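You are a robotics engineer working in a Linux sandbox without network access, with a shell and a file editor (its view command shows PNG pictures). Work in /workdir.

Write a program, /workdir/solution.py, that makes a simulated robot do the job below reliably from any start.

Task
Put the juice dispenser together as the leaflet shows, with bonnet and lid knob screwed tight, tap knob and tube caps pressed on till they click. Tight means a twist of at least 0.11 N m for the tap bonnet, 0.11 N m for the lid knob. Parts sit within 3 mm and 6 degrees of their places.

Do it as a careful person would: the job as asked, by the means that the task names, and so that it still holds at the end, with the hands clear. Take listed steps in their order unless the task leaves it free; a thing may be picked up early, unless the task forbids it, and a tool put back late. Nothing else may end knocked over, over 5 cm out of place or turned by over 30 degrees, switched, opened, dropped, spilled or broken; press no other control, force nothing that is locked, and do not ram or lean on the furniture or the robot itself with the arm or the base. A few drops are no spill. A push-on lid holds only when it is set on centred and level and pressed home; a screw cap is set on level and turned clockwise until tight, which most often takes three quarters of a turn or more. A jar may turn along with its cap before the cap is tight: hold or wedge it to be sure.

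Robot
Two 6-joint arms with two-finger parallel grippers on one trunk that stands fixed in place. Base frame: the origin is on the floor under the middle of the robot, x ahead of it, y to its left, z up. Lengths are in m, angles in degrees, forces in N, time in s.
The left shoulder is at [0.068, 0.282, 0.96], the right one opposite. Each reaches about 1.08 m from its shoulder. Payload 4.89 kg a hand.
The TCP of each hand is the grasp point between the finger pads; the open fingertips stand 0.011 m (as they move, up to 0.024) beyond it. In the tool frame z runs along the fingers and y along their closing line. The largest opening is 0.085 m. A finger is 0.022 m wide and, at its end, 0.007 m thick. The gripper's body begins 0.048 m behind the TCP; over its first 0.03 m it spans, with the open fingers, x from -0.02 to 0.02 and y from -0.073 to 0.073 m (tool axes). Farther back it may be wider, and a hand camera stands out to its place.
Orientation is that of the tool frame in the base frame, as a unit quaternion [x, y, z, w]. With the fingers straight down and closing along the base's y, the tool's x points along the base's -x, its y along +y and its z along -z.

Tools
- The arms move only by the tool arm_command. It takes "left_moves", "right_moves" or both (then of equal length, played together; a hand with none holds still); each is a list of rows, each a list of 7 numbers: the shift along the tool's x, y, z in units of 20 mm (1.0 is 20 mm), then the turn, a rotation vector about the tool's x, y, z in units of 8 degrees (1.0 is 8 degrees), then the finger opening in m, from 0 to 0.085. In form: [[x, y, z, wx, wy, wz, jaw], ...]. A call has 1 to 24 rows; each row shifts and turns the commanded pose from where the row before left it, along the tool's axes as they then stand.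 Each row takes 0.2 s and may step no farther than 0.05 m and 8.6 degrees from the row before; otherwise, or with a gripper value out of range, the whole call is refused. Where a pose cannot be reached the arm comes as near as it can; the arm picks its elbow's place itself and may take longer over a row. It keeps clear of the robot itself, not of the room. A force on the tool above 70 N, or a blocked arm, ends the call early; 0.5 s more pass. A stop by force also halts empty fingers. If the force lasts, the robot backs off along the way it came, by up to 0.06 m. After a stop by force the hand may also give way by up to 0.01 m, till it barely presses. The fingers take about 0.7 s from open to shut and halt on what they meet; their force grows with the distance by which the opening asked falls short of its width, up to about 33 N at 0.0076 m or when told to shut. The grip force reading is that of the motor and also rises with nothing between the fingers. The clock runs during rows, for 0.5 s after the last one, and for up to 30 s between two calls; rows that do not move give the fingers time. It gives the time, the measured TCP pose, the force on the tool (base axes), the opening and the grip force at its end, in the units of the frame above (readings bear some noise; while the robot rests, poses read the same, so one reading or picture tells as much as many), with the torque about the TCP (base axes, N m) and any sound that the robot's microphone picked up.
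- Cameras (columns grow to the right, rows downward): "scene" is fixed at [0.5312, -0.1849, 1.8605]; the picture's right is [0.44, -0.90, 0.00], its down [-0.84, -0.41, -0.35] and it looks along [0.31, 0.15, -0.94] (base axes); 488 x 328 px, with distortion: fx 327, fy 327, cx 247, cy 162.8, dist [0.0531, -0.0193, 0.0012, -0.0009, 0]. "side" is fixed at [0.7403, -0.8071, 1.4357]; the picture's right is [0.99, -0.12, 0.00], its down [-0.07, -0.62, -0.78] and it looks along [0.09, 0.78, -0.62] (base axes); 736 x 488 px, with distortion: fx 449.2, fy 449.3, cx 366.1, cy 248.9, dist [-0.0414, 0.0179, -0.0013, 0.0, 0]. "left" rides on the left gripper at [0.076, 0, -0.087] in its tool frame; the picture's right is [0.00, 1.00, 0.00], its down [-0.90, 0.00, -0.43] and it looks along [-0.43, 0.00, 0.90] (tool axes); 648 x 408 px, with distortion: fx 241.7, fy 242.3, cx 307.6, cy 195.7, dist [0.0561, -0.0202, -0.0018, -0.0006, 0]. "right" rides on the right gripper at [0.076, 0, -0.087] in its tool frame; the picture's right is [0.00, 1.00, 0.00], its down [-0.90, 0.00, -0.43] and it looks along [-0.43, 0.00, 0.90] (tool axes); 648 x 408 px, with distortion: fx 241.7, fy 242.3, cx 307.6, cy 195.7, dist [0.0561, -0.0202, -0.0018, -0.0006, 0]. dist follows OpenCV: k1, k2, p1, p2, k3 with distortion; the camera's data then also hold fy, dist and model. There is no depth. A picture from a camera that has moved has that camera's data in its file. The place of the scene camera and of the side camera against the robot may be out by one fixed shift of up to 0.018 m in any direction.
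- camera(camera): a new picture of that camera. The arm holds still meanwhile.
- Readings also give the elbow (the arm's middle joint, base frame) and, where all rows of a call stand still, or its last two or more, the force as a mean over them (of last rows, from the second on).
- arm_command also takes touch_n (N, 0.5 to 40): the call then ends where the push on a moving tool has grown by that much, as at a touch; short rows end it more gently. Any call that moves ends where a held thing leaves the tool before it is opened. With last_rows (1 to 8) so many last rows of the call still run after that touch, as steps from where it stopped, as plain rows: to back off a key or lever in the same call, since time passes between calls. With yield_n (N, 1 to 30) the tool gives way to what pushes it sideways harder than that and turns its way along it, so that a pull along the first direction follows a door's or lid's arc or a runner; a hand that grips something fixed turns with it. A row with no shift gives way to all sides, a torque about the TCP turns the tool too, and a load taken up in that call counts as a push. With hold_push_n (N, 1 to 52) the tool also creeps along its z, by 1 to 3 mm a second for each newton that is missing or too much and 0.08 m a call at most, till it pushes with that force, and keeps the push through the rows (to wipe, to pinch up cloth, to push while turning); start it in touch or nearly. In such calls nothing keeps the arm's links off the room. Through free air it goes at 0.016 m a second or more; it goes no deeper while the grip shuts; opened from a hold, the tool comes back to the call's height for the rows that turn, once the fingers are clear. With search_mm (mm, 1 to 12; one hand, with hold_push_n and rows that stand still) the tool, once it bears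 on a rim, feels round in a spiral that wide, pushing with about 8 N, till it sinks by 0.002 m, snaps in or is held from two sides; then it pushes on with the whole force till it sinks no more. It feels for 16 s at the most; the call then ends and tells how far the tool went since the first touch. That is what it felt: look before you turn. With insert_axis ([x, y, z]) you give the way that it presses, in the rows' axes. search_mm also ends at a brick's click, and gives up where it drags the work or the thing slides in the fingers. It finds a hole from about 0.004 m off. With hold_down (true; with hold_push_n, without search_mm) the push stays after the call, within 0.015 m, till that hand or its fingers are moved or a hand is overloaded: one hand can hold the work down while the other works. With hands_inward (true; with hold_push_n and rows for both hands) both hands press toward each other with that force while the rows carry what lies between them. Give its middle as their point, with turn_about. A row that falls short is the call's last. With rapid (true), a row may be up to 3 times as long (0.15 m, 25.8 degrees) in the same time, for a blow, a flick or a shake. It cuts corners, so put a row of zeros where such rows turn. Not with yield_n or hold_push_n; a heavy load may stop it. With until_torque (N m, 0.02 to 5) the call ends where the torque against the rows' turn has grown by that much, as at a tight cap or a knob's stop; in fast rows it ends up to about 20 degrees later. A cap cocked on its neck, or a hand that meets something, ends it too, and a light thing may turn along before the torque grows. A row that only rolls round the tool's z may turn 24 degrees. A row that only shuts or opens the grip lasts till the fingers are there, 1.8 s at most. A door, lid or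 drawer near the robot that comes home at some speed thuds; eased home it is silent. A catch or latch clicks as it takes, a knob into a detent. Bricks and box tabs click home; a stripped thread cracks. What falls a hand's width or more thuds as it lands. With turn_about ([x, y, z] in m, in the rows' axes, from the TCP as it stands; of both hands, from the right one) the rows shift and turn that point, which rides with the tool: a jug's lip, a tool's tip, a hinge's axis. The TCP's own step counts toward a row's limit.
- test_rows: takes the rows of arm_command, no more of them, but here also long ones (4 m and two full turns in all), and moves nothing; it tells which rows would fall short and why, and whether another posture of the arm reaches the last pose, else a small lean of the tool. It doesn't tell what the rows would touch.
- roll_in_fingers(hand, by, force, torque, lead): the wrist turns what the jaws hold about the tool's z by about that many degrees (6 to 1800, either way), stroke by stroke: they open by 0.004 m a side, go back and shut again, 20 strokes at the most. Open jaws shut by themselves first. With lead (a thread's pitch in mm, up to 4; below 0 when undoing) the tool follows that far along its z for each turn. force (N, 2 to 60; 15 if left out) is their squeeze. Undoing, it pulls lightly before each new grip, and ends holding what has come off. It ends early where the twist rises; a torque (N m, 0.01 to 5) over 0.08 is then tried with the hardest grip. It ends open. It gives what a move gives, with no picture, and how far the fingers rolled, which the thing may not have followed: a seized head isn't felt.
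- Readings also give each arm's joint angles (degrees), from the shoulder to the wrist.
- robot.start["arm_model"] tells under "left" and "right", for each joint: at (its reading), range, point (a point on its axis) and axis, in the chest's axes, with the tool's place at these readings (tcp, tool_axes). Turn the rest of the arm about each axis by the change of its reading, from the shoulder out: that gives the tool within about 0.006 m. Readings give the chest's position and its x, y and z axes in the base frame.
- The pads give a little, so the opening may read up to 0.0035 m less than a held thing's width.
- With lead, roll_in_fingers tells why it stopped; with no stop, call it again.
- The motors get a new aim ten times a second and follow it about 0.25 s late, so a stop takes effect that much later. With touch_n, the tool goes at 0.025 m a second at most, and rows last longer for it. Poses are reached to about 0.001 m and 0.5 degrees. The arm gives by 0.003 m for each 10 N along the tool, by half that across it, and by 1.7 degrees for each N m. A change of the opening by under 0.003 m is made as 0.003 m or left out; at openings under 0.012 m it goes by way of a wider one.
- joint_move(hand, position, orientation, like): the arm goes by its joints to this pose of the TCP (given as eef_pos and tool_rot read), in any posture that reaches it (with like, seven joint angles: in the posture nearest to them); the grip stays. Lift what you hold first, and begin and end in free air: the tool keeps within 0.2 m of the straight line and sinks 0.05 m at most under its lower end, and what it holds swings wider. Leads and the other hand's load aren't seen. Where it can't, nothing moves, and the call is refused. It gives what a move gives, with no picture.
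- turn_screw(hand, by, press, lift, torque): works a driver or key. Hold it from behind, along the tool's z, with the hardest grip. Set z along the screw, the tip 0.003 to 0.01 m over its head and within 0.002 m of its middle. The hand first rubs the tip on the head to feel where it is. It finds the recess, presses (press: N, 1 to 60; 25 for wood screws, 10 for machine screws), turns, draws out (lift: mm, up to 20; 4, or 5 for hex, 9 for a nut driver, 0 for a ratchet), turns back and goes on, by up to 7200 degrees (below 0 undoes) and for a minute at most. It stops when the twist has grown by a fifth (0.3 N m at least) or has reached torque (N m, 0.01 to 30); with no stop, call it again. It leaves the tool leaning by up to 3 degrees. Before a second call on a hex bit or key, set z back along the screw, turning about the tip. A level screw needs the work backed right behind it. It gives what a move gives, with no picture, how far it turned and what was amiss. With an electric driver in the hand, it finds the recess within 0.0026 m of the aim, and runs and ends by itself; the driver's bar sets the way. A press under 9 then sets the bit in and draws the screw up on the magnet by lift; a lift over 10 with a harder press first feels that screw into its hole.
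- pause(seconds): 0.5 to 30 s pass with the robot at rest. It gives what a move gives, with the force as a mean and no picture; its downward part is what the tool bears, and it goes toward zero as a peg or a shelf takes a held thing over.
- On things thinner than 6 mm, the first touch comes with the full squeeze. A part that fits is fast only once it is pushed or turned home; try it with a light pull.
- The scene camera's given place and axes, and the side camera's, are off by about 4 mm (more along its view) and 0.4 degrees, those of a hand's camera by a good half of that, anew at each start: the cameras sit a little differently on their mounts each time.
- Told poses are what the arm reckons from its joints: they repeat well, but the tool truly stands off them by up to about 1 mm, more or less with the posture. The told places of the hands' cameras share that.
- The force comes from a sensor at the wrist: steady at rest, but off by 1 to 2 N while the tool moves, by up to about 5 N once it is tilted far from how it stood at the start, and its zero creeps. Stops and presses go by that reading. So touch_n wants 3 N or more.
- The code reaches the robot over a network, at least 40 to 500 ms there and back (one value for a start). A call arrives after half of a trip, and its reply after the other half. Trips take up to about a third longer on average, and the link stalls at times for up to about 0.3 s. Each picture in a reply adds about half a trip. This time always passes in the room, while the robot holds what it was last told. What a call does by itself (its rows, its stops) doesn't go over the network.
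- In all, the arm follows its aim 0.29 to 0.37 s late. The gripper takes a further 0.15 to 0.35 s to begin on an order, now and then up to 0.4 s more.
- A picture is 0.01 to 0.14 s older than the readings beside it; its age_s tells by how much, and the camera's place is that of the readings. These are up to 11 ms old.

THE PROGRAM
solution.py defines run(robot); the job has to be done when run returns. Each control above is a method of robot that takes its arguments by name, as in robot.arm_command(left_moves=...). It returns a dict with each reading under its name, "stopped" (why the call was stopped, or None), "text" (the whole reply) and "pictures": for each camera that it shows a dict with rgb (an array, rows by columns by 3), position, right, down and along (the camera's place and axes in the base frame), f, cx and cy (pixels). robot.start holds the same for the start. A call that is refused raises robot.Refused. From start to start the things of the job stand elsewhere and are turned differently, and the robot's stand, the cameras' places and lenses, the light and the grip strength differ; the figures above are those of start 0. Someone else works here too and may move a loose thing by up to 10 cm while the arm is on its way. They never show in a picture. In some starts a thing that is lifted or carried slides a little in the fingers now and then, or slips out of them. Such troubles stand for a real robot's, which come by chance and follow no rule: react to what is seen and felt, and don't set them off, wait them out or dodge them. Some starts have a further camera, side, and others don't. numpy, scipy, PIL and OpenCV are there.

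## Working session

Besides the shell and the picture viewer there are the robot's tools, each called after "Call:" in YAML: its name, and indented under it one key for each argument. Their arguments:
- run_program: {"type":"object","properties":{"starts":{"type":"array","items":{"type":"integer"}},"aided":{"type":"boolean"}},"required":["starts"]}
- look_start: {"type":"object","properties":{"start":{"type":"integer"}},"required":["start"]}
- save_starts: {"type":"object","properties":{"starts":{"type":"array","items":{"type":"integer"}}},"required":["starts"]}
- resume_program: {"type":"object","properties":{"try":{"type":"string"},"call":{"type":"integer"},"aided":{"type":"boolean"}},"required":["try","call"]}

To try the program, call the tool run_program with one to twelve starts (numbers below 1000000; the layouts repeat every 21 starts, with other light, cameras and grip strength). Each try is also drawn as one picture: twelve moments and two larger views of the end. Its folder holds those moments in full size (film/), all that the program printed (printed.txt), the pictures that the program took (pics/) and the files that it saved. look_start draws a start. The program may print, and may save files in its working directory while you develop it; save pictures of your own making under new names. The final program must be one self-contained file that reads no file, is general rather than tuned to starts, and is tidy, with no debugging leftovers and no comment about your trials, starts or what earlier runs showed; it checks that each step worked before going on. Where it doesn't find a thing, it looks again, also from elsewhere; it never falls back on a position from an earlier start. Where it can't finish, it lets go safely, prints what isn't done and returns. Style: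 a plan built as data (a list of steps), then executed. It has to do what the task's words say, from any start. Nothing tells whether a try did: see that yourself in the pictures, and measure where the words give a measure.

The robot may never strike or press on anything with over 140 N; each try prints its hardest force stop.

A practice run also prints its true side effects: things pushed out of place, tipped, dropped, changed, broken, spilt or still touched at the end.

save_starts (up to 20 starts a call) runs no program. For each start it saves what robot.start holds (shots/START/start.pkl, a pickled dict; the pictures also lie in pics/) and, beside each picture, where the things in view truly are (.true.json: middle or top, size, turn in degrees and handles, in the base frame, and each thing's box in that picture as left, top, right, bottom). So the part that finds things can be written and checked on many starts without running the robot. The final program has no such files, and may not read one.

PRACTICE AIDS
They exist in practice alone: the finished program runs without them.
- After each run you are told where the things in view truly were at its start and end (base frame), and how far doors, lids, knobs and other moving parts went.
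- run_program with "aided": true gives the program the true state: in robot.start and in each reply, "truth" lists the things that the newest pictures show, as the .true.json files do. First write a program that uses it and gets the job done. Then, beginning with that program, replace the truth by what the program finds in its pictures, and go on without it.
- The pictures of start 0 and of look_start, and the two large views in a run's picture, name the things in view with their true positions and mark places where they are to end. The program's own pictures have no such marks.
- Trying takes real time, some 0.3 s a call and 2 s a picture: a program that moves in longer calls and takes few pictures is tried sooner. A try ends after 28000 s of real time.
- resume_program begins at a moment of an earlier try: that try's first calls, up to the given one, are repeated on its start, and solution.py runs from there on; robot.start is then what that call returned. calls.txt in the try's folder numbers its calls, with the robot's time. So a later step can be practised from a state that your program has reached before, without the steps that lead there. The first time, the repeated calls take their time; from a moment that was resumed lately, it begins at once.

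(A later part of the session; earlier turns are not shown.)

```bash
cd /workdir && cat src/d_motion.py
```

```text
# ---------------------------------------------------------------- the room and the arms

class Room:
    """Where the table and the things on it are, which parts sit on which and which may have tipped over,
    and whether all that is known for sure."""

    def __init__(self):
        self.table = None
        self.things = {}
        self.hosts = {}
        self.upset = set()
        self.known = False

    def without(self, *names):
        return {name: pose for name, pose in self.things.items() if name not in names}

    def loose(self, *skip):
        """The parts that are not yet built in."""
        return self.without("stand", "leaflet", *self.hosts, *skip)

    def stack(self, name, pose):
        """A thing at that pose, with all the parts that sit on it: {name: pose}."""
        stack = {name: pose}
        for part, host in self.hosts.items():
            if host == name:
                stack.update(self.stack(part, pose @ self.things[name].inv() @ self.things[part]))
        return stack

    def move(self, name, pose):
        self.things.update(self.stack(name, pose))

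    def sights(self, name, pose, views):
        """What the views would show of that stack: (view, outline in the thing's frame) pairs."""
        stack = self.stack(name, pose)
        things = {**self.things, **stack}
        sights = [(view, np.vstack([placed(pose.inv() @ at, seen_outline(part, at, view, things))
                                    for part, at in stack.items()])) for view in views]
        return [(view, outline) for view, outline in sights if len(outline) >= 8]

    @contextmanager
    def imagined(self):
        """Whatever is changed within is undone afterwards."""
        real = self.things, self.hosts
        self.things, self.hosts = dict(self.things), dict(self.hosts)
        try:
            yield
        finally:
            self.things, self.hosts = real

    def over_table(self, points, margin=0.0):
        return bool((np.abs((self.table.inv() @ points)[..., :2]) < TABLE_HALF - margin).all())

    def fits(self, name, pose):
        """Whether the part could be there: clear of the others, and not inside one that is hollow."""
        skip = ("table", "leaflet", *self.stack(name, pose))
        inside = any(norm(other.p - pose.p) < (0.075 if part == "tank" else 0.012)
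                     for part, other in self.without(*skip).items())
        return not inside and self.clearance(balls_round(name, pose), skip).min() > -0.008

    def clearance(self, balls, skip=()):
        """For each ball, the gap to the nearest of table, walls and things."""
        centres, radii = balls[..., :3], balls[..., 3]
        local = self.table.inv() @ centres
        gap = np.minimum(TABLE_HALF[0] + 0.02 - local[..., 0], TABLE_HALF[1] + 0.24 + local[..., 1])
        if "table" not in skip:
            gap = np.minimum(gap, local[..., 2])
        for name, pose in self.things.items():
            if name not in skip:
                near = norm(centres - pose.p) < extent(name) + radii + 0.1
                gap[near] = np.minimum(gap[near], distance_to(name, pose, centres[near]))
        return gap - radii

    def skyline(self, *skip):
        """A height above every part, wherever it may have been moved to."""
        tops = [heights(name, pose)[1] for name, pose in self.without("leaflet", *skip).items()]
        return max([heights("tank", self.table)[1], *tops]) + 0.015


def apart(first, second):
    """Gaps between each posture of one arm and each of the other, both given as rows of balls."""
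    a, b = first[:, None, -19:, None], second[None, :, None, -19:]
    return (norm(a[..., :3] - b[..., :3]) - a[..., 3] - b[..., 3]).min((2, 3))


class Arm:
    """One arm: its readings, its moves and what it holds.

    `aim` is its commanded pose, `station` where the other arm has to reckon with it, `load` the part that it holds,
    `in_hand` that part's pose in the tool frame and `source` where it was taken from.
    """

    def __init__(self, robot, name, room):
        self.robot, self.name, self.room = robot, name, room
        self.side = 1 if name == "left" else -1
        self.home = self.station = Pose((0.35, 0.39 * self.side, 1.11), tool_rot(0))
        self.other = None
        self.mount = None
        self.jaw = OPEN
        self.load = self.in_hand = self.source = None
        self.clicked = False
        self.read(robot.start)
        self.aim = self.first = self.pose

    def read(self, reply):
        self.stopped = reply.get("stopped")
        self.pose = Pose(reply[self.name + "_eef_pos"], Rotation.from_quat(reply[self.name + "_tool_rot"]).as_matrix())
        self.force = np.array(reply[self.name + "_contact_force"], float)
        self.torque = np.array(reply[self.name + "_torque"], float)
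        self.width = reply[self.name + "_gripper_width"]
        self.clicked |= bool(re.search("heard.*(snap|click)", reply.get("text", "")))
        if self.load:
            self.room.things[self.load] = self.pose @ self.in_hand
            if self.width < 0.0008 or "left the tool" in (self.stopped or ""):
                lost, self.load, self.aim = self.load, None, self.pose
                self.room.things[lost] = grounded(lost, self.room.things[lost])
                self.room.upset.add(lost)
                raise Trouble(f"the {lost} slipped out of the fingers")

    def send(self, rows, **options):
        """Plays rows and keeps track of the commanded pose. Tells why they were stopped, if they were."""
        moves = {self.name + "_moves": [[float(v) for v in (*row, self.jaw)] for row in rows]}
        self.read(self.robot.arm_command(**moves, **options))
        for row in rows:
            self.aim = self.aim @ Pose(0.02 * np.array(row[:3]), rot(8 * np.array(row[3:])))
        off, turn = self.pose.p - self.aim.p, rotvec(self.pose.R @ self.aim.R.T)
        share = 1.0 if self.stopped or norm(off) > 0.001 or norm(turn) > 0.6 else 0.3
        self.aim = Pose(self.aim.p + share * off, rot(share * turn) @ self.aim.R)
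        return self.stopped

    def follow(self, poses, **options):
        for k in range(0, len(poses), 24):
            steps = [a.inv() @ b for a, b in zip([self.aim] + poses[k:], poses[k:k + 24])]
            if self.send([[*step.p / 0.02, *rotvec(step.R) / 8] for step in steps], **options):
                break
        return self.stopped

    def line(self, goal, step=0.02):
        if self.follow(between(self.aim, goal, step, 8)):
            raise Trouble(f"the {self.name} arm met something")

    def feel(self, goal, force, step=0.005):
        """Goes slowly toward the goal. Tells whether it met something."""
        return bool(self.follow(between(self.aim, goal, step, 8), touch_n=force))

    def set_jaw(self, opening):
        if opening != self.jaw:
            self.jaw = opening
            self.send([STILL] * 2)
            self.aim = self.pose

    def picture(self):
        self.read(self.robot.pause(seconds=0.5))
        self.aim = self.pose
        return self.robot.camera(camera=self.name)["pictures"][self.name]

    def look(self):
        return View(self.picture(), self.pose, self.width, self.mount)

    def reaches(self, poses, spare=0.008):
        reach, bend, roll, _ = posture(self.side, poses)
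        return (reach > spare) & (np.abs(roll) < 170) & (bend > 20) & (bend < 160)

    def balls(self, poses, opening, loaded=False):
        """For each pose, balls round the load, the hand and the arm."""
        balls = hand_balls(opening)
        if loaded:
            balls = np.vstack([balls_round(self.load, self.in_hand), balls])
        hand = np.array([np.c_[pose @ balls[:, :3], balls[:, 3]] for pose in poses])
        return np.concatenate([hand, posture(self.side, poses)[3]], 1)

    def ball_gaps(self, poses, opening, skip=(), loaded=False):
        balls = self.balls(poses, opening, loaded)
        to_other = apart(balls, self.other.balls([self.other.station], OPEN))[:, 0] - 0.03
        return np.c_[self.room.clearance(balls, skip), to_other]

    def gaps(self, poses):
        """For each pose, the smallest gap between the arm as it is now and anything else."""
        return self.ball_gaps(poses, max(self.jaw, self.width), (self.load,), bool(self.load)).min(1)

    def lowest(self, poses):
        """For each pose, the height of the lowest point of hand and load."""
        balls = self.balls(poses, max(self.jaw, self.width), bool(self.load))
        return (balls[..., 2] - balls[..., 3]).min(1)

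    def at_heights(self, poses, levels, slant=False):
        """The poses moved to those heights, straight or along the fingers, and drawn in to stay within reach."""
        poses = [pose.shifted((z - pose.p[2]) * (pose.R[:, 2] / pose.R[2, 2] if slant and z > pose.p[2] else UP))
                 for pose, z in zip(poses, levels)]
        for _ in range(6):
            lacks = 0.005 - posture(self.side, poses)[0]
            if lacks.max() < 0.001:
                break
            poses = [pose.shifted(1.1 * max(lack, 0) * heading(bearing(arm_base(self.side) - pose.p)))
                     for pose, lack in zip(poses, lacks)]
        return poses

    def rise(self, height):
        self.line(self.at_heights([self.aim], [self.aim.p[2] + height])[0], 0.01)

    def track(self, goal, bulge):
        """Poses from here to the goal along a bow that bulges sideways by that much, without the wrist wrapping."""
        for long_way in (False, True):
            poses = [self.aim] + between(self.aim, goal, 0.03 if self.load else 0.04, 8, long_way)
            if np.abs(np.diff(posture(self.side, poses)[2])).max() < 90:
                break
        aside = bulge * heading(bearing(goal.p - self.aim.p) + 90)
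        return [pose.shifted(np.sin(t) * aside) for pose, t in zip(poses, np.linspace(0, np.pi, len(poses)))]

    def way_over(self, track, margin, slant):
        """Poses that follow the track, rising once to clear all by the margin. None if they cannot.

        A load is carried no higher than need be; an empty hand stays above all parts.
        """
        start, goal = track[0], track[-1]
        own = np.array([pose.p[2] for pose in track])
        levels = own - self.lowest(track) + TABLE_Z + 0.025
        if not (self.load and self.room.known):
            levels = np.maximum(own - self.lowest(track) + self.room.skyline(self.load), own)
        levels[[0, -1]] = np.maximum(levels, own)[[0, -1]]
        blocked = np.arange(len(track))
        while len(blocked) and levels.max() < 1.4:
            blocked = blocked[self.gaps(self.at_heights([track[k] for k in blocked], levels[blocked], slant)) < margin]
            levels[blocked] += 0.015
        levels = maximum_filter1d(levels, 3)
        levels = np.minimum(np.maximum.accumulate(levels), np.maximum.accumulate(levels[::-1])[::-1])
        up, down = np.arange(own[0], levels[0], 0.04)[1:], np.arange(own[-1], levels[-1], 0.04)[:0:-1]
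        lifted = self.at_heights([start] * len(up) + track + [goal] * len(down), [*up, *levels, *down], slant)
        stops = [start, *lifted, goal]
        poses = [pose for a, b in zip(stops, stops[1:]) if b is goal or norm(b.p - a.p) > 0.001 or b.R is not a.R
                 for pose in between(a, b, 3 * margin, 8.3)]
        wanted = np.full(len(poses), 0.003)
        for end, gap in zip((start, goal), self.gaps([start, goal])):
            wanted = np.minimum(wanted, [gap - 0.002 + max(norm(pose.p - end.p) - 0.13, 0) for pose in poses])
        free = not len(blocked) and (posture(self.side, poses)[0] > 0).all() and (self.gaps(poses) > wanted).all()
        return poses if free else None

    def hazard(self, poses):
        """How bad it would be to lose the load on this way: high up, near the table's edge or over the tank."""
        places = np.array([pose @ self.in_hand.p for pose in poses])
        over_tank = norm((places - self.room.things["tank"].p)[:, :2]) < 0.09
        near_edge = np.array([not self.room.over_table(place, 0.07) for place in places])
        return (places[:, 2] - TABLE_Z + 0.08 + 0.3 * over_tank + 0.3 * near_edge).sum()

    def route(self, goal):
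        """Poses of a free way to the goal, or None."""
        bulges = norm((goal.p - self.aim.p)[:2]) * np.array([0, 0.2, -0.2, 0.4, -0.4])
        for margin, slant in product((0.016, 0.006), (False, True)):
            ways = filter(None, (self.way_over(self.track(goal, bulge), margin, slant) for bulge in bulges))
            way = min(ways, key=self.hazard, default=None) if self.load else next(ways, None)
            if way:
                return way
        return None

    def travel(self, goal):
        """Goes to the goal by a free way, feeling its way where it ends among the parts."""
        if self.other.station is self.other.home and goal is not self.home:
            self.other.park()
        poses = self.route(goal)
        if not poses:
            raise Trouble(f"the {self.name} arm finds no free way")
        open_air = self.lowest(poses) > self.room.skyline(self.load) - 0.002
        if self.load and self.room.known:
            open_air |= np.array([norm((pose.p - goal.p)[:2]) > 0.06 for pose in poses])
        fast = np.flatnonzero([True, *open_air])[-1]
        if self.follow(poses[:fast]) or self.follow(poses[fast:], touch_n=8):
            raise Trouble(f"the {self.name} arm met something on its way")

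    def back_off(self):
        """Feels its way a little toward where there is more room."""
        goals = [self.aim.shifted(shift).raised(0.03) for shift in shift_grid((50, 50, 0), 50)]
        ways = [between(self.aim, goal, 0.01, 8) for goal in goals]
        self.follow(max(ways, key=lambda way: self.reaches(way, 0).mean() + self.gaps(way).mean()), touch_n=6)

    def park(self):
        if norm(self.pose.p - self.home.p) > 0.02:
            if not self.route(self.home):
                self.back_off()
            self.travel(self.home)
```

```bash
cd /workdir && cat src/f_plan.py src/e_grasps.py
```

```text
# ---------------------------------------------------------------- the plan

@dataclass
class Seat:
    """Where a part belongs on its host (mm). Its heights above that place: `entry`, where it meets the host
    if it misses; `loose`, where it lies till it is fastened; `hover`, from where it goes straight down.
    A `blind` seat is hidden by the part in the hand."""
    host: str
    at: tuple
    entry: float
    hover: float
    loose: float = 0.0
    blind: bool = False


SEATS = {
    "pan": Seat("stand", (130, 0, 12), entry=5, hover=40),
    "grate": Seat("pan", (0, 0, 4), entry=16, hover=50),
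    "tank": Seat("stand", (0, 0, 112), entry=14, hover=45),
    "plunger": Seat("tank", (125, 0, 16), entry=30, hover=60),
    "bonnet": Seat("plunger", (0, 0, 18), entry=40, hover=75, loose=11),
    "tap knob": Seat("plunger", (0, 0, 48), entry=10, hover=45, loose=1),
    "ice tube": Seat("tank", (0, -34, 4), entry=17, hover=150),
    "infuser": Seat("tank", (0, 36, 4), entry=17, hover=150),
    "ice cap": Seat("ice tube", (0, 0, 103), entry=9, hover=55, loose=1),
    "infuser cap": Seat("infuser", (0, 0, 103), entry=9, hover=55, loose=1),
    "lid": Seat("tank", (0, 0, 127), entry=8, hover=55, blind=True),
    "lid knob": Seat("lid", (0, 0, 26), entry=12, hover=45, loose=3),
}


@dataclass
class Step:
    """An action of the job on a part. `push` (N) bears on a part while it is screwed on;
    `steady` is what the other hand holds down meanwhile."""
    action: str
    part: str
    push: float = 0.0
    steady: str = ""

    def __str__(self):
        return f"{self.action} the {self.part}"


PLAN = [
    Step("position", "stand"),
    Step("place", "pan"),
    Step("place", "grate"),
    Step("place", "tank"),
    Step("place", "plunger"),
    Step("place", "bonnet"),
    Step("screw", "bonnet", push=3),
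    Step("place", "tap knob"),
    Step("press", "tap knob", steady="tank"),
    Step("place", "ice tube"),
    Step("place", "infuser"),
    Step("place", "ice cap"),
    Step("press", "ice cap"),
    Step("place", "infuser cap"),
    Step("press", "infuser cap"),
    Step("place", "lid"),
    Step("place", "lid knob"),
    Step("screw", "lid knob", push=15),
    Step("centre", "bonnet"),
]

RELAY_COST = 6.0
TUMBLED = 30


@dataclass
class Carry:
    """A way to take a part by one grasp and put it at `goal` by another of the same kind."""
    cost: float
    arm: Arm
    take: Grasp
    put: Grasp
    goal: Pose


def cheapest(carries):
    return min(filter(None, carries), key=lambda carry: carry.cost, default=None)


def elbow_room(place):
    """The room that a hand needs at and before a place on the table, as the pose of a stand that would fill it."""
    return upright(*place[:2], TABLE_Z, bearing(arm_base(np.sign(place[1])) - place))


class Planner:
    """Works out which arm does what from where. It moves nothing. `whim` varies its choices."""

    def __init__(self, room, arms):
        self.room, self.arms = room, arms
        self.whim, self.dice = 0.0, np.random.default_rng(0)

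    def seat(self, name):
        host = self.room.things[SEATS[name].host]
        return upright(*host @ (np.array(SEATS[name].at) * MM), host.yaw)

    def holds(self, name, pose, rise=0.0):
        """The best grasp of each kind by which a part can be held at that pose: {(arm, kind): (cost, grasp)}."""
        found = [(cost + self.whim * self.dice.random(), arm, grasp) for arm in self.arms
                 for cost, grasp in usable_grasps(arm, name, pose, max(rise, standoff(name, pose)))]
        return {(arm, grasp.kind): (cost, grasp) for cost, arm, grasp in sorted(found, key=lambda hold: -hold[0])}

    @staticmethod
    def carry(takes, puts, goal, extra=0.0):
        return cheapest(Carry(takes[key][0] + puts[key][0] + extra, key[0], takes[key][1], puts[key][1], goal)
                        for key in takes if key in puts)

    def blockers(self, name):
        """The fewest loose parts that have to make room before a hand can get at a part. None if that is no help."""
        room, pose = self.room, self.room.things[name]
        others = sorted(room.loose(name), key=lambda other: norm(room.things[other].p - pose.p))
        for some in chain.from_iterable(combinations(others[:4], count) for count in range(3)):
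            with room.imagined():
                if all(self.holds(part, room.things.pop(part)) for part in (*some[::-1], name)):
                    return some[::-1]
        return None

    def free_places(self, name, ways, stand_poses=()):
        """For each free spot on the table, the handiest first: the poses with room for a part lying in these ways."""
        radius = girth(name)
        spots = self.room.table @ level_grid(TABLE_HALF - radius - 0.06, 0.02).reshape(-1, 3)
        balls = np.stack([np.c_[spots + height * UP, np.full(len(spots), radius)] for height in (0.01, 0.06, 0.13)])
        gap = self.room.clearance(balls, ("table", name)).min(0)
        for pose in stand_poses:
            gap = np.minimum(gap, distance_to("stand", pose, balls[..., :3]).min(0) - radius)
        reach = np.sort([norm((spots - arm_base(arm.side))[:, :2]) for arm in self.arms], 0)
        cost = np.maximum(reach - [[0.75], [0.85]], 0).sum(0) + 3 * np.maximum(0.08 - gap, 0)
        cost += 0.15 * (norm(spots - self.room.things[name].p) + norm(spots - self.room.things["stand"].p))
        cost += 0.02 * self.whim * self.dice.random(len(spots))
        cost[gap < 0.025] = np.inf
        while np.isfinite(cost.min()):
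            spot = spots[cost.argmin()]
            cost[norm(spots - spot) < 0.06] = np.inf
            poses = [upright(*spot, self.room.things["stand"].yaw + yaw) @ way
                     for way in ways for yaw in range(0, 360, 45 if turnable(name, way) else 360)]
            yield [pose for pose in poses if self.room.clearance(balls_round(name, pose), ("table", name)).min() > 0.02
                   and all(gap_between(name, pose, "stand", other) > 0.02 for other in stand_poses)]

    def next_carry(self, name):
        """The carry that brings a part to its seat or, if that is awkward, to a place from where it is easier.
        None if there is neither."""
        seat = self.seat(name)
        takes, puts = self.holds(name, self.room.things[name]), self.holds(name, seat, SEATS[name].hover * MM)
        if not takes or not puts:
            raise Trouble(f"no hand can get at the {name}" + ("'s seat" if takes else ""))
        puts = {key: (cost + (grasp.lean / 8) ** 2, grasp) for key, (cost, grasp) in puts.items()}
        best = self.carry(takes, puts, seat)
        least = sum(min(cost for cost, _ in holds.values()) for holds in (takes, puts)) + RELAY_COST
        for pose in islice(chain.from_iterable(self.free_places(name, [Pose()])), 56):
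            if best and best.cost < least + 4:
                break
            holds = self.holds(name, pose)
            onward = self.carry(holds, puts, seat)
            best = cheapest([best, onward and self.carry(takes, holds, pose, RELAY_COST + onward.cost)])
        return best

    def toward_upright(self, name, takes, poses):
        """The first carry of the cheapest chain over these poses that ends at an upright one."""
        holds = {pose: self.holds(name, pose) for pose in poses}
        to_go = {pose: 0.0 for pose in poses if pose.tilt < 1}
        for _ in range(2):
            for pose in poses:
                carry = cheapest(self.carry(holds[pose], holds[goal], goal, rest) for goal, rest in to_go.items())
                if carry:
                    to_go[pose] = min(to_go.get(pose, np.inf), carry.cost + RELAY_COST)
        return cheapest(self.carry(takes, holds[goal], goal, rest) for goal, rest in to_go.items())

    def carry_aside(self, name, stand_poses=()):
        """The first of the carries that leave a part upright at a free place on the table. None if there is none."""
        pose = self.room.things[name]
        takes = self.holds(name, pose)
        if not takes:
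            raise Trouble(f"no hand can get at the {name}")
        places = self.free_places(name, rests(name) if pose.tilt > TUMBLED else [Pose()], stand_poses)
        carries = (self.toward_upright(name, takes, poses) for poses in places)
        return min(islice(filter(None, carries), 4), key=lambda carry: carry.cost // 3, default=None)

    def upright_yaws(self, arm, name, tcp, opening, gap):
        """The longest run of yaws at which the hand, fingers down, is free at that place and can come from above."""
        yaws = np.arange(0, 360, 3)
        tools = [Pose(tcp, tool_rot(yaw)) for yaw in yaws]
        free = arm.reaches(tools) & arm.reaches([tool.raised(0.06) for tool in tools])
        free &= arm.ball_gaps(tools, opening, (name, SEATS[name].host)).min(1) > gap
        yaws, free = np.roll(yaws, -free.argmin()), np.roll(free, -free.argmin())
        return np.unwrap(max(np.split(yaws, np.flatnonzero(~free)), key=len)[1:], period=360)

    def stroke(self, name):
        """How to screw a part: the arm, its pose where a stroke begins and the stroke's angle. None if none can."""
        tcp = self.seat(name) @ grasps(name)[0].pose.p + 0.004 * UP
        runs = {arm: self.upright_yaws(arm, name, tcp, GRIPS[name][0].opening, 0.003) for arm in self.arms}
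        arm = max(runs, key=lambda arm: min(len(runs[arm]), 50) - 10 * norm(tcp - arm_base(arm.side)))
        if len(runs[arm]) < 12:
            return None
        angle = min(np.ptp(runs[arm]), 120)
        return arm, Pose(tcp, tool_rot(runs[arm].mean() + angle / 2)), angle

    def pressing(self, step):
        """How to press a part: the arm, its pose at the touch, and that of the other hand on what it steadies.
        None if none can."""
        top = self.seat(step.part).p + 2 * middle(step.part) + tip_reach(0) * UP
        ways = []
        for arm in self.arms:
            tools = [Pose(top, tool_rot(yaw)) for yaw in self.upright_yaws(arm, step.part, top, 0, 0.004)[::4]]
            if not tools:
                continue
            costs = crowding(arm.ball_gaps(tools, 0, (step.part,))) + strain(arm, tools)
            if not step.steady:
                ways += [(cost, arm, tool, None) for cost, tool in zip(costs, tools)]
                continue
            held = self.room.things[step.steady]
            presser = arm.balls(tools + [tool.raised(0.1) for tool in tools], OPEN)
            for grasp_cost, grasp in usable_grasps(arm.other, step.steady, held, standoff(step.steady, held)):
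                touch = grasp.pose.raised(2 * middle(step.steady)[2] - grasp.grip.floor * MM)
                lever = norm((held @ touch.p - top)[:2])
                if lever < 0.17 or abs(grasp.lean) > 30:
                    continue
                gaps = apart(arm.other.balls([held @ touch], OPEN), presser).reshape(2, -1).min(0)
                ways += [(cost + grasp_cost - 100 * min(gap, 0.09) - 150 * lever, arm, tool, touch)
                         for cost, tool, gap in zip(costs, tools, gaps) if gap > 0.04]
        return min(ways, key=lambda way: way[0] + self.whim * self.dice.random())[1:] if ways else None

    def centring(self, name):
        """The arm and its pose (in the stand's frame) with the fingers left and right of a part on the tap."""
        stand = self.room.things["stand"]
        with self.room.imagined():
            self.room.move("tank", self.seat("tank"))
            pose = Pose(self.seat(name).p, stand.R)
            ways = [(cost + 30 * abs(grasp.pose.R[0, 1]), arm, stand.inv() @ pose @ grasp.pose) for arm in self.arms
                    for cost, grasp in usable_grasps(arm, name, pose, 0.05) if abs(grasp.pose.R[1, 1]) > 0.8]
        if not ways:
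            raise Trouble(f"no hand can get at the {name}")
        return min(ways, key=lambda way: way[0])[1:]

    def in_the_way(self, way, steps):
        """The loose parts to be moved first if the stand is slid along these poses and the steps are done there.

        None if they cannot be moved, or the steps cannot be done there with some reach to spare.
        """
        room = self.room
        with room.imagined():
            movers = [name for name, pose in room.loose().items()
                      if any(gap_between(name, pose, "stand", other) < 0.02 for other in way[1:])]
            room.things = room.without(*movers)
            room.move("stand", way[-1].shifted((0.02 if way[1:] else 0.008, 0, 0)))
            for step in steps:
                if step.action == "place":
                    if not self.holds(step.part, self.seat(step.part), SEATS[step.part].hover * MM):
                        return None
                    if step.part not in movers and not self.holds(step.part, room.things[step.part]):
                        movers.append(step.part)
                    room.things[step.part] = self.seat(step.part)
                elif step.action == "screw" and not self.stroke(step.part):
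                    return None
                elif step.action == "press" and not self.pressing(step):
                    return None
        return None if any(self.blockers(name) is None for name in movers) else movers

    def slide(self, start, goal):
        """The carry that slides the stand, pulling it by its rim so that it does not swing round."""
        centre, along = np.array([*SHAPES["stand"][0].at, 0]) * MM, heading(bearing(start.inv() @ goal.p))
        takes = {key: (cost + 100 * abs(np.cross(grasp.pose.p - centre, along)[2]) - 40 * grasp.pose.p @ along, grasp)
                 for key, (cost, grasp) in self.holds("stand", start).items()}
        carry = self.carry(takes, self.holds("stand", goal), goal)
        if not carry:
            raise Trouble("no hand can slide the stand")
        return carry

    def site(self, steps):
        """The shortest slide of the stand to where both arms can do the steps: its poses and the parts in the way."""
        room, stand = self.room, self.room.things["stand"]
        shifts, tried = shift_grid((320, 320, 0), 10), []
        axis, tap = (np.sort([norm((stand @ point + shifts - arm_base(arm.side))[:, :2]) for arm in self.arms], 0)
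                     for point in ((0, 0, 0), np.array(SEATS["plunger"].at) * MM))
        stretch = np.max([axis[0] - 0.83, 0.5 * (axis[1] - 0.92), tap[0] - 0.87, 0 * tap[0]], 0)
        corners = room.table.inv() @ (stand @ hull("stand") + shifts[:, None])
        brink = np.maximum(np.abs(corners[..., :2]) - TABLE_HALF + 0.015, 0).max((1, 2))
        cost = 0.5 * norm(shifts) + 1.5 * stretch + shifts.any(1) * (0.02 + 10 * brink)
        for k in np.argsort(cost):
            shift, goal = shifts[k], stand.shifted(shifts[k])
            if max(stretch[k], brink[k]) > 0.04 or any(norm(shift - other) < 0.025 for other in tried):
                continue
            if shift.any() and gap_between("stand", goal, "leaflet", room.things["leaflet"]) < 0.02:
                continue
            way = [stand.shifted(share * shift) for share in np.linspace(0, 1, 1 + int(np.ceil(norm(shift) / 0.02)))]
            movers = self.in_the_way(way, steps)
            if movers is not None:
                return way, movers
            tried.append(shift)
            if len(tried) == 60:
                break
        raise Trouble("there is no place where both arms can work on the stand")


# ---------------------------------------------------------------- grasps

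@dataclass(frozen=True)
class Grip:
    """How a part is held (mm, in its frame, or in that of the part on its head if `flipped`).

    The fingertips reach down to `tips`. When they lean, their lower corners reach to `floor`, and they go some way
    `past` the part's axis. At `spots` off that axis the fingers close along the radius, or turned from it by `turn`.
    """
    width: float
    tips: float
    floor: float
    spots: tuple = ((0, 0),)
    turn: float = 0.0
    lean: int = 90
    past: float = 3.5
    flipped: bool = False

    @property
    def opening(self):
        return max(self.width + 16, 22) * MM


def rim_spots(radius, angles):
    return tuple(tuple(radius * heading(angle)[:2]) for angle in angles)


def end_spots(y):
    return (0, y), (0, -y)


def either_way_up(grip, **changes):
    return [grip, replace(grip, flipped=True, **changes)]


GRIPS = {
    "stand": [Grip(5.4, 114.5, 114.5, rim_spots(78.6, range(30, 331, 15)), lean=30)],
    "pan": [Grip(2.8, 8, 6, end_spots(48.6)), *either_way_up(Grip(56, 4, 2.5, end_spots(32), 90))],
    "grate": [Grip(2.4, 19, 18, end_spots(44.6)), *either_way_up(Grip(48.6, 4, 2.5, end_spots(28), 90))],
    "tank": [Grip(3.7, 103, 103, rim_spots(73.2, range(0, 360, 15)), lean=50, past=14)],
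    "plunger": [Grip(6, 38, 31, past=2.5), Grip(20, 42, 30, past=3, flipped=True)],
    "bonnet": either_way_up(Grip(40, 2.5, 2.5)),
    "tap knob": either_way_up(Grip(24.5, 8, 2.5), tips=2.5),
    "ice tube": either_way_up(Grip(40, 85, 74, past=8)),
    "infuser": either_way_up(Grip(32, 85, 74, past=8)),
    "ice cap": either_way_up(Grip(46.6, 2.5, 2.5)),
    "infuser cap": either_way_up(Grip(38.6, 2.5, 2.5)),
    "lid": [Grip(28, 14.5, 14.5)],
    "lid knob": either_way_up(Grip(33.6, 10, 2.5), tips=2.5),
}


@dataclass
class Grasp:
    """A tool pose in a part's frame. Grasps of one kind differ only by the part's symmetry."""
    grip: Grip
    lean: float
    kind: tuple
    pose: Pose


@cache
def grasps(name):
    found = []
    for number, grip in enumerate(GRIPS[name]):
        frame = end_for_end(name) if grip.flipped else Pose()
        for spot, lean in product(grip.spots, sorted(range(-grip.lean, grip.lean + 1, 10), key=abs)):
            sine, cosine = abs(np.sin(np.radians(lean))), np.cos(np.radians(lean))
            lift = max(11 * sine - (grip.tips - grip.floor), 0)
            yaws = range(0, 360, 15) if is_round(name) else bearing(spot) + grip.turn + np.array([90, -90])
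            for way, yaw in enumerate(yaws):
                R = tool_rot(yaw, lean)
                tips = (*spot, grip.tips + lift) + np.sign(lean) * max(lift * cosine, grip.past) * sine * heading(yaw)
                kind = (number, lean, way, spot)[:2 if is_round(name) else 3 if len(grip.spots) == 2 else 4]
                found.append(Grasp(grip, lean, kind, frame @ Pose(tips * MM - tip_reach(grip.width * MM) * R[:, 2], R)))
    return found


def standoff(name, pose):
    """How far above its grasp the hand looks at the part."""
    return min(np.ptp(heights(name, pose)), 0.032) + 0.023


def crowding(gaps):
    """A cost for each row of gaps round the hand."""
    lack = np.maximum(0.015 - gaps, 0) ** 2
    return 2e4 * lack.max(1) + 4e3 * lack.sum(1)


def strain(arm, tools):
    """A cost for each pose, by how near it is to the arm's limits."""
    spare, _, roll, _ = posture(arm.side, tools)
    return np.abs(roll) / 180 + 50 * np.maximum(0.03 - spare, 0)


def usable_grasps(arm, name, pose, rise):
    """The grasps by which the arm can hold the part at that pose and raise it that far, as (cost, grasp) pairs."""
    for grip in GRIPS[name]:
        hand = hand_balls(grip.width * MM)
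        options = [(grasp, pose @ grasp.pose) for grasp in grasps(name) if grasp.grip is grip]
        options = [(grasp, tool) for grasp, tool in options if tool.R[2, 2] < -0.45 and abs(tool.R[2, 1]) < 0.45
                   and (hand[:, :3] @ tool.R[2] - hand[:, 3]).min() + tool.p[2] > TABLE_Z + 0.001]
        for height in (0, rise):
            options = options and list(compress(options, arm.reaches([tool.raised(height) for _, tool in options])))
        if not options:
            continue
        tools = [tool for _, tool in options]
        gaps = np.min([arm.ball_gaps([tool.raised(height) for tool in tools], opening, (name, "table"))
                       for height, opening in [(0, grip.width * MM), *product((0, 0.025, 0.06), [grip.opening])]], 0)
        for (grasp, tool), cost, gap in zip(options, crowding(gaps) + strain(arm, tools), gaps.min(1)):
            if gap > 0.001:
                yield cost + (180 - tool.tilt) / 8 + 20 * abs(tool.R[2, 1]) + grip.turn / 30, grasp
```

```bash
cd /workdir && cat src/g_eyes.py
```

```text
# ---------------------------------------------------------------- keeping track of things

# Where each hand looks from: x and y in the table's frame (y toward its own side), and its turn.
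SURVEY = [(-0.30, 0.42, 0), (-0.30, 0.13, 0), (-0.10, 0.12, 0), (-0.08, 0.22, -70), (-0.08, 0.40, 0), (-0.08, 0.42, 70)]
BIG_PARTS = [*BODY, "lid"]
SMALL_PARTS = ["ice tube", "pan", "grate", "infuser", "ice cap", "infuser cap", "tap knob", "lid knob", "bonnet",
               "plunger"]
# What a fallen part may lie on: the table, the stand's plate, the grate.
FLOORS = (0.0, 0.012, 0.032)
# How far a part may be off where it is thought to be: shifts (mm), tilts and turn.
LOOSE = (8, 8, 0, 0, 0, 6)
JUST_SET = (0.6, 0.6, 5, 6, 6, 0.6)
PLAY = {"stand": (8, 8, 0, 0, 0, 0.1), "pan": (1, 1, 0, 0, 0, 0.5), "tank": (0.3, 0.3, 0, 0, 0, 5),
        "plunger": (0.7, 0.7, 0, 0.5, 0.5, 0), "ice tube": (0.7, 0.7, 0, 1, 1, 0),
        "infuser": (0.7, 0.7, 0, 1, 1, 0), "lid": (1.5, 1.5, 0, 0, 0, 0)}
# How well the pictures have to bear out a part for it to count as found, and for a hunt to end at once.
FOUND, CERTAIN = 0.42, 0.55


def least_support(name):
    """The clear tank shows only faint edges, also when it is on the stand."""
    return 0.23 if name in BODY else FOUND


class Eyes:
    """Keeps the room's model true to what the cameras show."""

    def __init__(self, robot, room, arms, planner):
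        self.robot, self.room, self.arms, self.planner = robot, room, arms, planner
        self.surveys = 0
        self.last_seen = {}
        self.overviews = []

    # ---- the whole table

    def watch(self):
        """Notes from overhead whether a loose thing has left the place where it is thought to be."""
        now = View(self.robot.camera(camera="scene")["pictures"]["scene"])
        for arm in self.arms:
            now.hide(arm.balls([arm.pose], OPEN, bool(arm.load))[0] + (0, 0, 0, 0.03))
        for name, pose in self.room.without(*self.room.hosts).items():
            earlier = [view for view, things in self.overviews
                       if name in things and norm(things[name].p - pose.p) < 0.005]
            likeness = [now.likeness(view, pose @ hull(name)) for view in earlier]
            if max(filter(None, likeness), default=1.0) < 0.45:
                self.room.known = False
        self.overviews.append((now, dict(self.room.things)))

    def stand_back(self):
        for arm in self.arms:
            arm.park()
        self.watch()

    def sweep(self, arm):
        """Views of the arm's half of the table, from a little elsewhere each time."""
        table, shots = self.room.table, []
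        arm.set_jaw(OPEN)
        for x, y, yaw in SURVEY:
            at = table @ (x, y * arm.side, 0.29) + min(self.surveys, 1) * 0.05 * heading(140 * self.surveys)
            across = heading(bearing(at - arm_base(arm.side)) - 90)
            poses = [Pose(at + rise * UP, rot(lean * across) @ tool_rot(table.yaw + yaw * arm.side))
                     for rise in (0, 0.05) for lean in range(0, 50, 4)]
            usable = arm.reaches(poses, 0.015) & (arm.gaps(poses) > 0.025)
            if usable.any() and arm.route(poses[usable.argmax()]):
                arm.travel(poses[usable.argmax()])
                shots.append((arm.picture(), arm.pose))
        if not shots:
            raise Trouble(f"the {arm.name} hand cannot look over the table")
        arm.mount = arm.mount or camera_mount([picture for picture, _ in shots], arm.pose)
        return [View(picture, tool, OPEN, arm.mount) for picture, tool in shots]

    def look_round(self):
        """Views of the whole table. The first time, table and leaflet are found in them."""
        room, pictures = self.room, self.robot.start["pictures"]
        overviews = [View(pictures["scene"])] + [View(pictures[arm.name], arm.first) for arm in self.arms]
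        room.table = room.table or find_table(overviews)
        self.stand_back()
        scene = self.overviews[-1][0]
        if not self.surveys:
            room.table = find_table(overviews + [scene])
        views = [view for arm in self.arms for view in self.sweep(arm)]
        if not self.surveys:
            room.table = find_table(views + overviews + [scene])
            room.things["leaflet"] = find_leaflet(views + [scene], room.table)
        self.surveys += 1
        return views

    def survey(self, wanted):
        """Finds all that is not yet built in; what is doubtful or may be upset, from close by.

        A part that is hidden and not yet wanted is looked for again in its turn.
        """
        room, views = self.room, self.look_round()
        self.last_seen.update(room.things)
        loose = [name for name in BIG_PARTS + SMALL_PARTS if name not in room.hosts]
        room.things = room.without(*set(loose) - set(room.hosts.values()))
        chart, missing, hidden = Chart(views, room, room.table, TABLE_HALF + 0.03, {}), [], set()
        for name in loose:
            finds = [chart.judge(name, self.last_seen[name])] if name in self.last_seen else []
            enough = FOUND if finds or name in BODY else CERTAIN
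            finds += [chart.standing(name)] if name in BIG_PARTS or not finds else []
            best = max(finds, key=lambda find: find.merit)
            if best.merit > enough and (name in BODY or name not in room.upset):
                room.move(name, best.pose)
            else:
                missing.append(name)
        for name in missing:
            chart = Chart(views, room, room.table, TABLE_HALF + 0.03, room.without(name))
            best = chart.standing(name)
            pose = best.pose if best.merit > CERTAIN and name not in room.upset else self.hunt(name, chart)
            if not pose:
                if name in (wanted, *BODY) or name not in self.last_seen:
                    raise Trouble(f"the {name} is not to be seen")
                hidden.add(name)
            room.move(name, pose or self.last_seen[name])
        self.overviews = [(self.overviews[-1][0], dict(room.things))]
        room.upset, room.known = hidden, True

    # ---- a part that has fallen or gone

    def guesses(self, name, chart):
        """Where the part may be, the likeliest first."""
        room = self.room
        seats = [self.planner.seat(name)] if SEATS[name].host in ("stand", *room.hosts) else []
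        last = [self.last_seen[name]] if name in self.last_seen else []
        yield from (seat for seat, pose in product(seats, last) if norm((seat.p - pose.p)[:2]) < 0.03)
        for chart in (chart, chart.colour_blind()):
            yield from (find.pose for find in chart.lying(name, FLOORS, 14)[:6] if find.merit > FOUND)
        yield from last + seats + [chart.standing(name).pose]
        yield from (Pose(room.things["stand"] @ (0.13 * heading(angle))) for angle in range(0, 360, 90))

    def hunt(self, name, chart):
        """The pose of a part that may lie anywhere and anyhow. None if it is not to be seen."""
        finds, tried = [], []
        for guess in self.guesses(name, chart) if name in SEATS else ():
            if all(norm(guess @ middle(name) - other) > 0.06 for other in tried):
                tried.append(guess @ middle(name))
                finds.append(self.inspect(name, guess))
                if finds[-1].merit > CERTAIN and finds[-1].evidence > 50:
                    return finds[-1].pose
        finds = [find for find in finds if find.merit > FOUND]
        best = max(finds, key=lambda find: find.evidence + chart.judge(name, find.pose).evidence, default=None)
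        return best and best.pose

    def close_views(self, name):
        """Views of a part from close by: one from above and three from the sides."""
        place, others = self.room.things[name] @ middle(name), self.room.without(name)
        turns = [tool_rot(yaw, lean) for yaw in range(0, 360, 30) for lean in (-15, 0, 15, 35)]
        poses = [Pose(place - distance * R[:, 2], R) for distance in (0.07, 0.1, 0.14, 0.2) for R in turns]
        options = []
        for arm in self.arms:
            free = arm.reaches(poses, 0.015) & (arm.ball_gaps(poses, OPEN).min(1) > 0.015)
            options += [(arm, pose, pose @ CAMERA - place) for pose in compress(poses, free)
                        if unhidden(place[None], pose @ CAMERA, others)[0]]
        eyes = np.reshape([eye for _, _, eye in options], (-1, 3))
        ways, costs, views = eyes / norm(eyes)[:, None], 8 * norm(eyes), []
        for flatness in (-4, 1, 1, 1):
            ranking = np.argsort(costs + flatness * ways[:, 2])
            k = next((k for k in ranking[:6] if options[k][0].route(options[k][1])), None)
            if k is not None:
                arm, pose, _ = options[k]
                arm.travel(pose)
                arm.set_jaw(OPEN)
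                views.append(arm.look())
                costs += 6 * np.maximum(ways @ ways[k] - 0.4, 0) ** 2
        return views

    def inspect(self, name, guess):
        """The best find of a part round about a guess, however it lies there."""
        room = self.room
        with room.imagined():
            room.things[name] = guess
            views = self.close_views(name)
        if not views:
            return Find(guess, 0.0, 0.0)
        level = heights(name, guess)[0]
        lowest = level - 0.012 if level > TABLE_Z + 0.1 else TABLE_Z
        chart = Chart(views, room, Pose((*(guess @ middle(name))[:2], lowest)), (0.1, 0.1), room.without(name), False)
        floors = np.arange(0, level + 0.013 - lowest, 0.006)
        finds = [chart.judge(name, guess, 3, 3), *chart.lying(name, floors, 24)[:3]]
        sides = [Pose(), end_for_end(name)][:len(rests(name))]
        finds = [chart.judge(name, find.pose @ side, 3, 3) for find in finds for side in sides]
        best = max(finds, key=lambda find: find.evidence)
        return replace(best, pose=settled(name, best.pose))

    # ---- what is before the hand

    def spot(self, view, name, freedom):
        """Finds a part, with all that sits on it, near where it is thought to be. Tells how far off that was."""
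        before, support = self.room.things[name], 0.0
        freedom = np.multiply(freedom, (1, 1, 1, 1, 1, turnable(name, before)))
        sights = self.room.sights(name, before, [view])
        if sights:
            pose, support = refit(before, sights, freedom, shift_grid(freedom[:3], max(0.6, freedom[0] / 10)),
                                  turn_grid(freedom[3:], (3, 3, 0.7)))
        if support < least_support(name):
            raise Trouble(f"the {name} is not where it was")
        self.room.move(name, pose)
        return norm(pose.p - before.p)

    def locate(self, view, name):
        """Finds a loose part, or a built-in one by way of all the parts under it. Tells how far the lowest was off."""
        room = self.room
        if name not in room.hosts:
            return self.spot(view, name, PLAY[name] if name == "stand" and "tank" in room.hosts else LOOSE)
        off = self.locate(view, room.hosts[name])
        room.move(name, upright(*self.planner.seat(name).p, room.things[name].yaw))
        self.spot(view, name, PLAY[name])
        return off

    def spot_load(self, arm, view):
        """Finds the held part between the fingers. Tells how far it has slid, and how far it has tilted."""
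        name, view, down = arm.load, view.from_hand(), -UP @ arm.pose.R
        pinch = Pose((0, 0, 0.012))
        sights = [(view, placed(pinch.inv() @ arm.in_hand, seen_outline(name, arm.in_hand, view, {})))]
        slides = np.arange(-6 * MM, standoff(name, Pose()) - 0.025, 0.6 * MM)[:, None] * down
        roll = 12 if name in ("tap knob", "lid knob") else 0 if is_round(name) else 2.5
        sway = 2 if roll and name != "lid knob" else 0.3
        spin, steps = 0 if is_round(name) else 6, (max(roll / 5, 0.5), 2, 1)
        pose, support = refit(pinch, sights, (0.3, 0.1, 0.3, sway, sway, max(spin / 6, 0.1)), slides,
                              turn_grid((roll, 0, spin), steps), turn_grid((roll, 24, 0), steps))
        if support < least_support(name) * (0.67 if name == "plunger" else 1):
            raise Trouble(f"the {name} does not sit right in the fingers")
        arm.in_hand = pose @ pinch.inv() @ arm.in_hand
        self.room.things[name] = arm.pose @ arm.in_hand
        return (pose.p - pinch.p) @ down, norm(rotvec(pose.R))

    def seated(self, name, screwed=False):
        """Whether a part was last seen in its seat. If so, it counts as built in from now on."""
        room, seat = self.room, SEATS[name]
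        pose, home = room.things[name], self.planner.seat(name)
        off, proud = home.inv() @ pose, heights(name, pose)[1] - heights(name, home)[1]
        room.hosts.pop(name, None)
        if (norm(off.p[:2]) < 4 * MM and off.tilt < 12 and (is_round(name) or abs(wrap(off.yaw, 180)) < 6)
                and proud < (4.5 if screwed else seat.loose + min(8, 0.7 * seat.entry)) * MM):
            room.things[name] = upright(*home.p, pose.yaw).raised(np.clip(off.p[2], 0, (not screwed) * seat.loose * MM))
            room.hosts[name] = seat.host
        return name in room.hosts

    def check_seat(self, arm, name, screwed=False):
        """Makes sure that a part sits in its seat. Tells where it is."""
        view = arm.look()
        self.locate(view, "tank" if "tank" in self.room.hosts else "stand")
        self.room.hosts.pop(name, None)
        self.spot(view, name, JUST_SET)
        place = self.room.things[name] @ middle(name)
        if not self.seated(name, screwed):
            raise Trouble(f"the {name} does not sit in its place")
        return place
```

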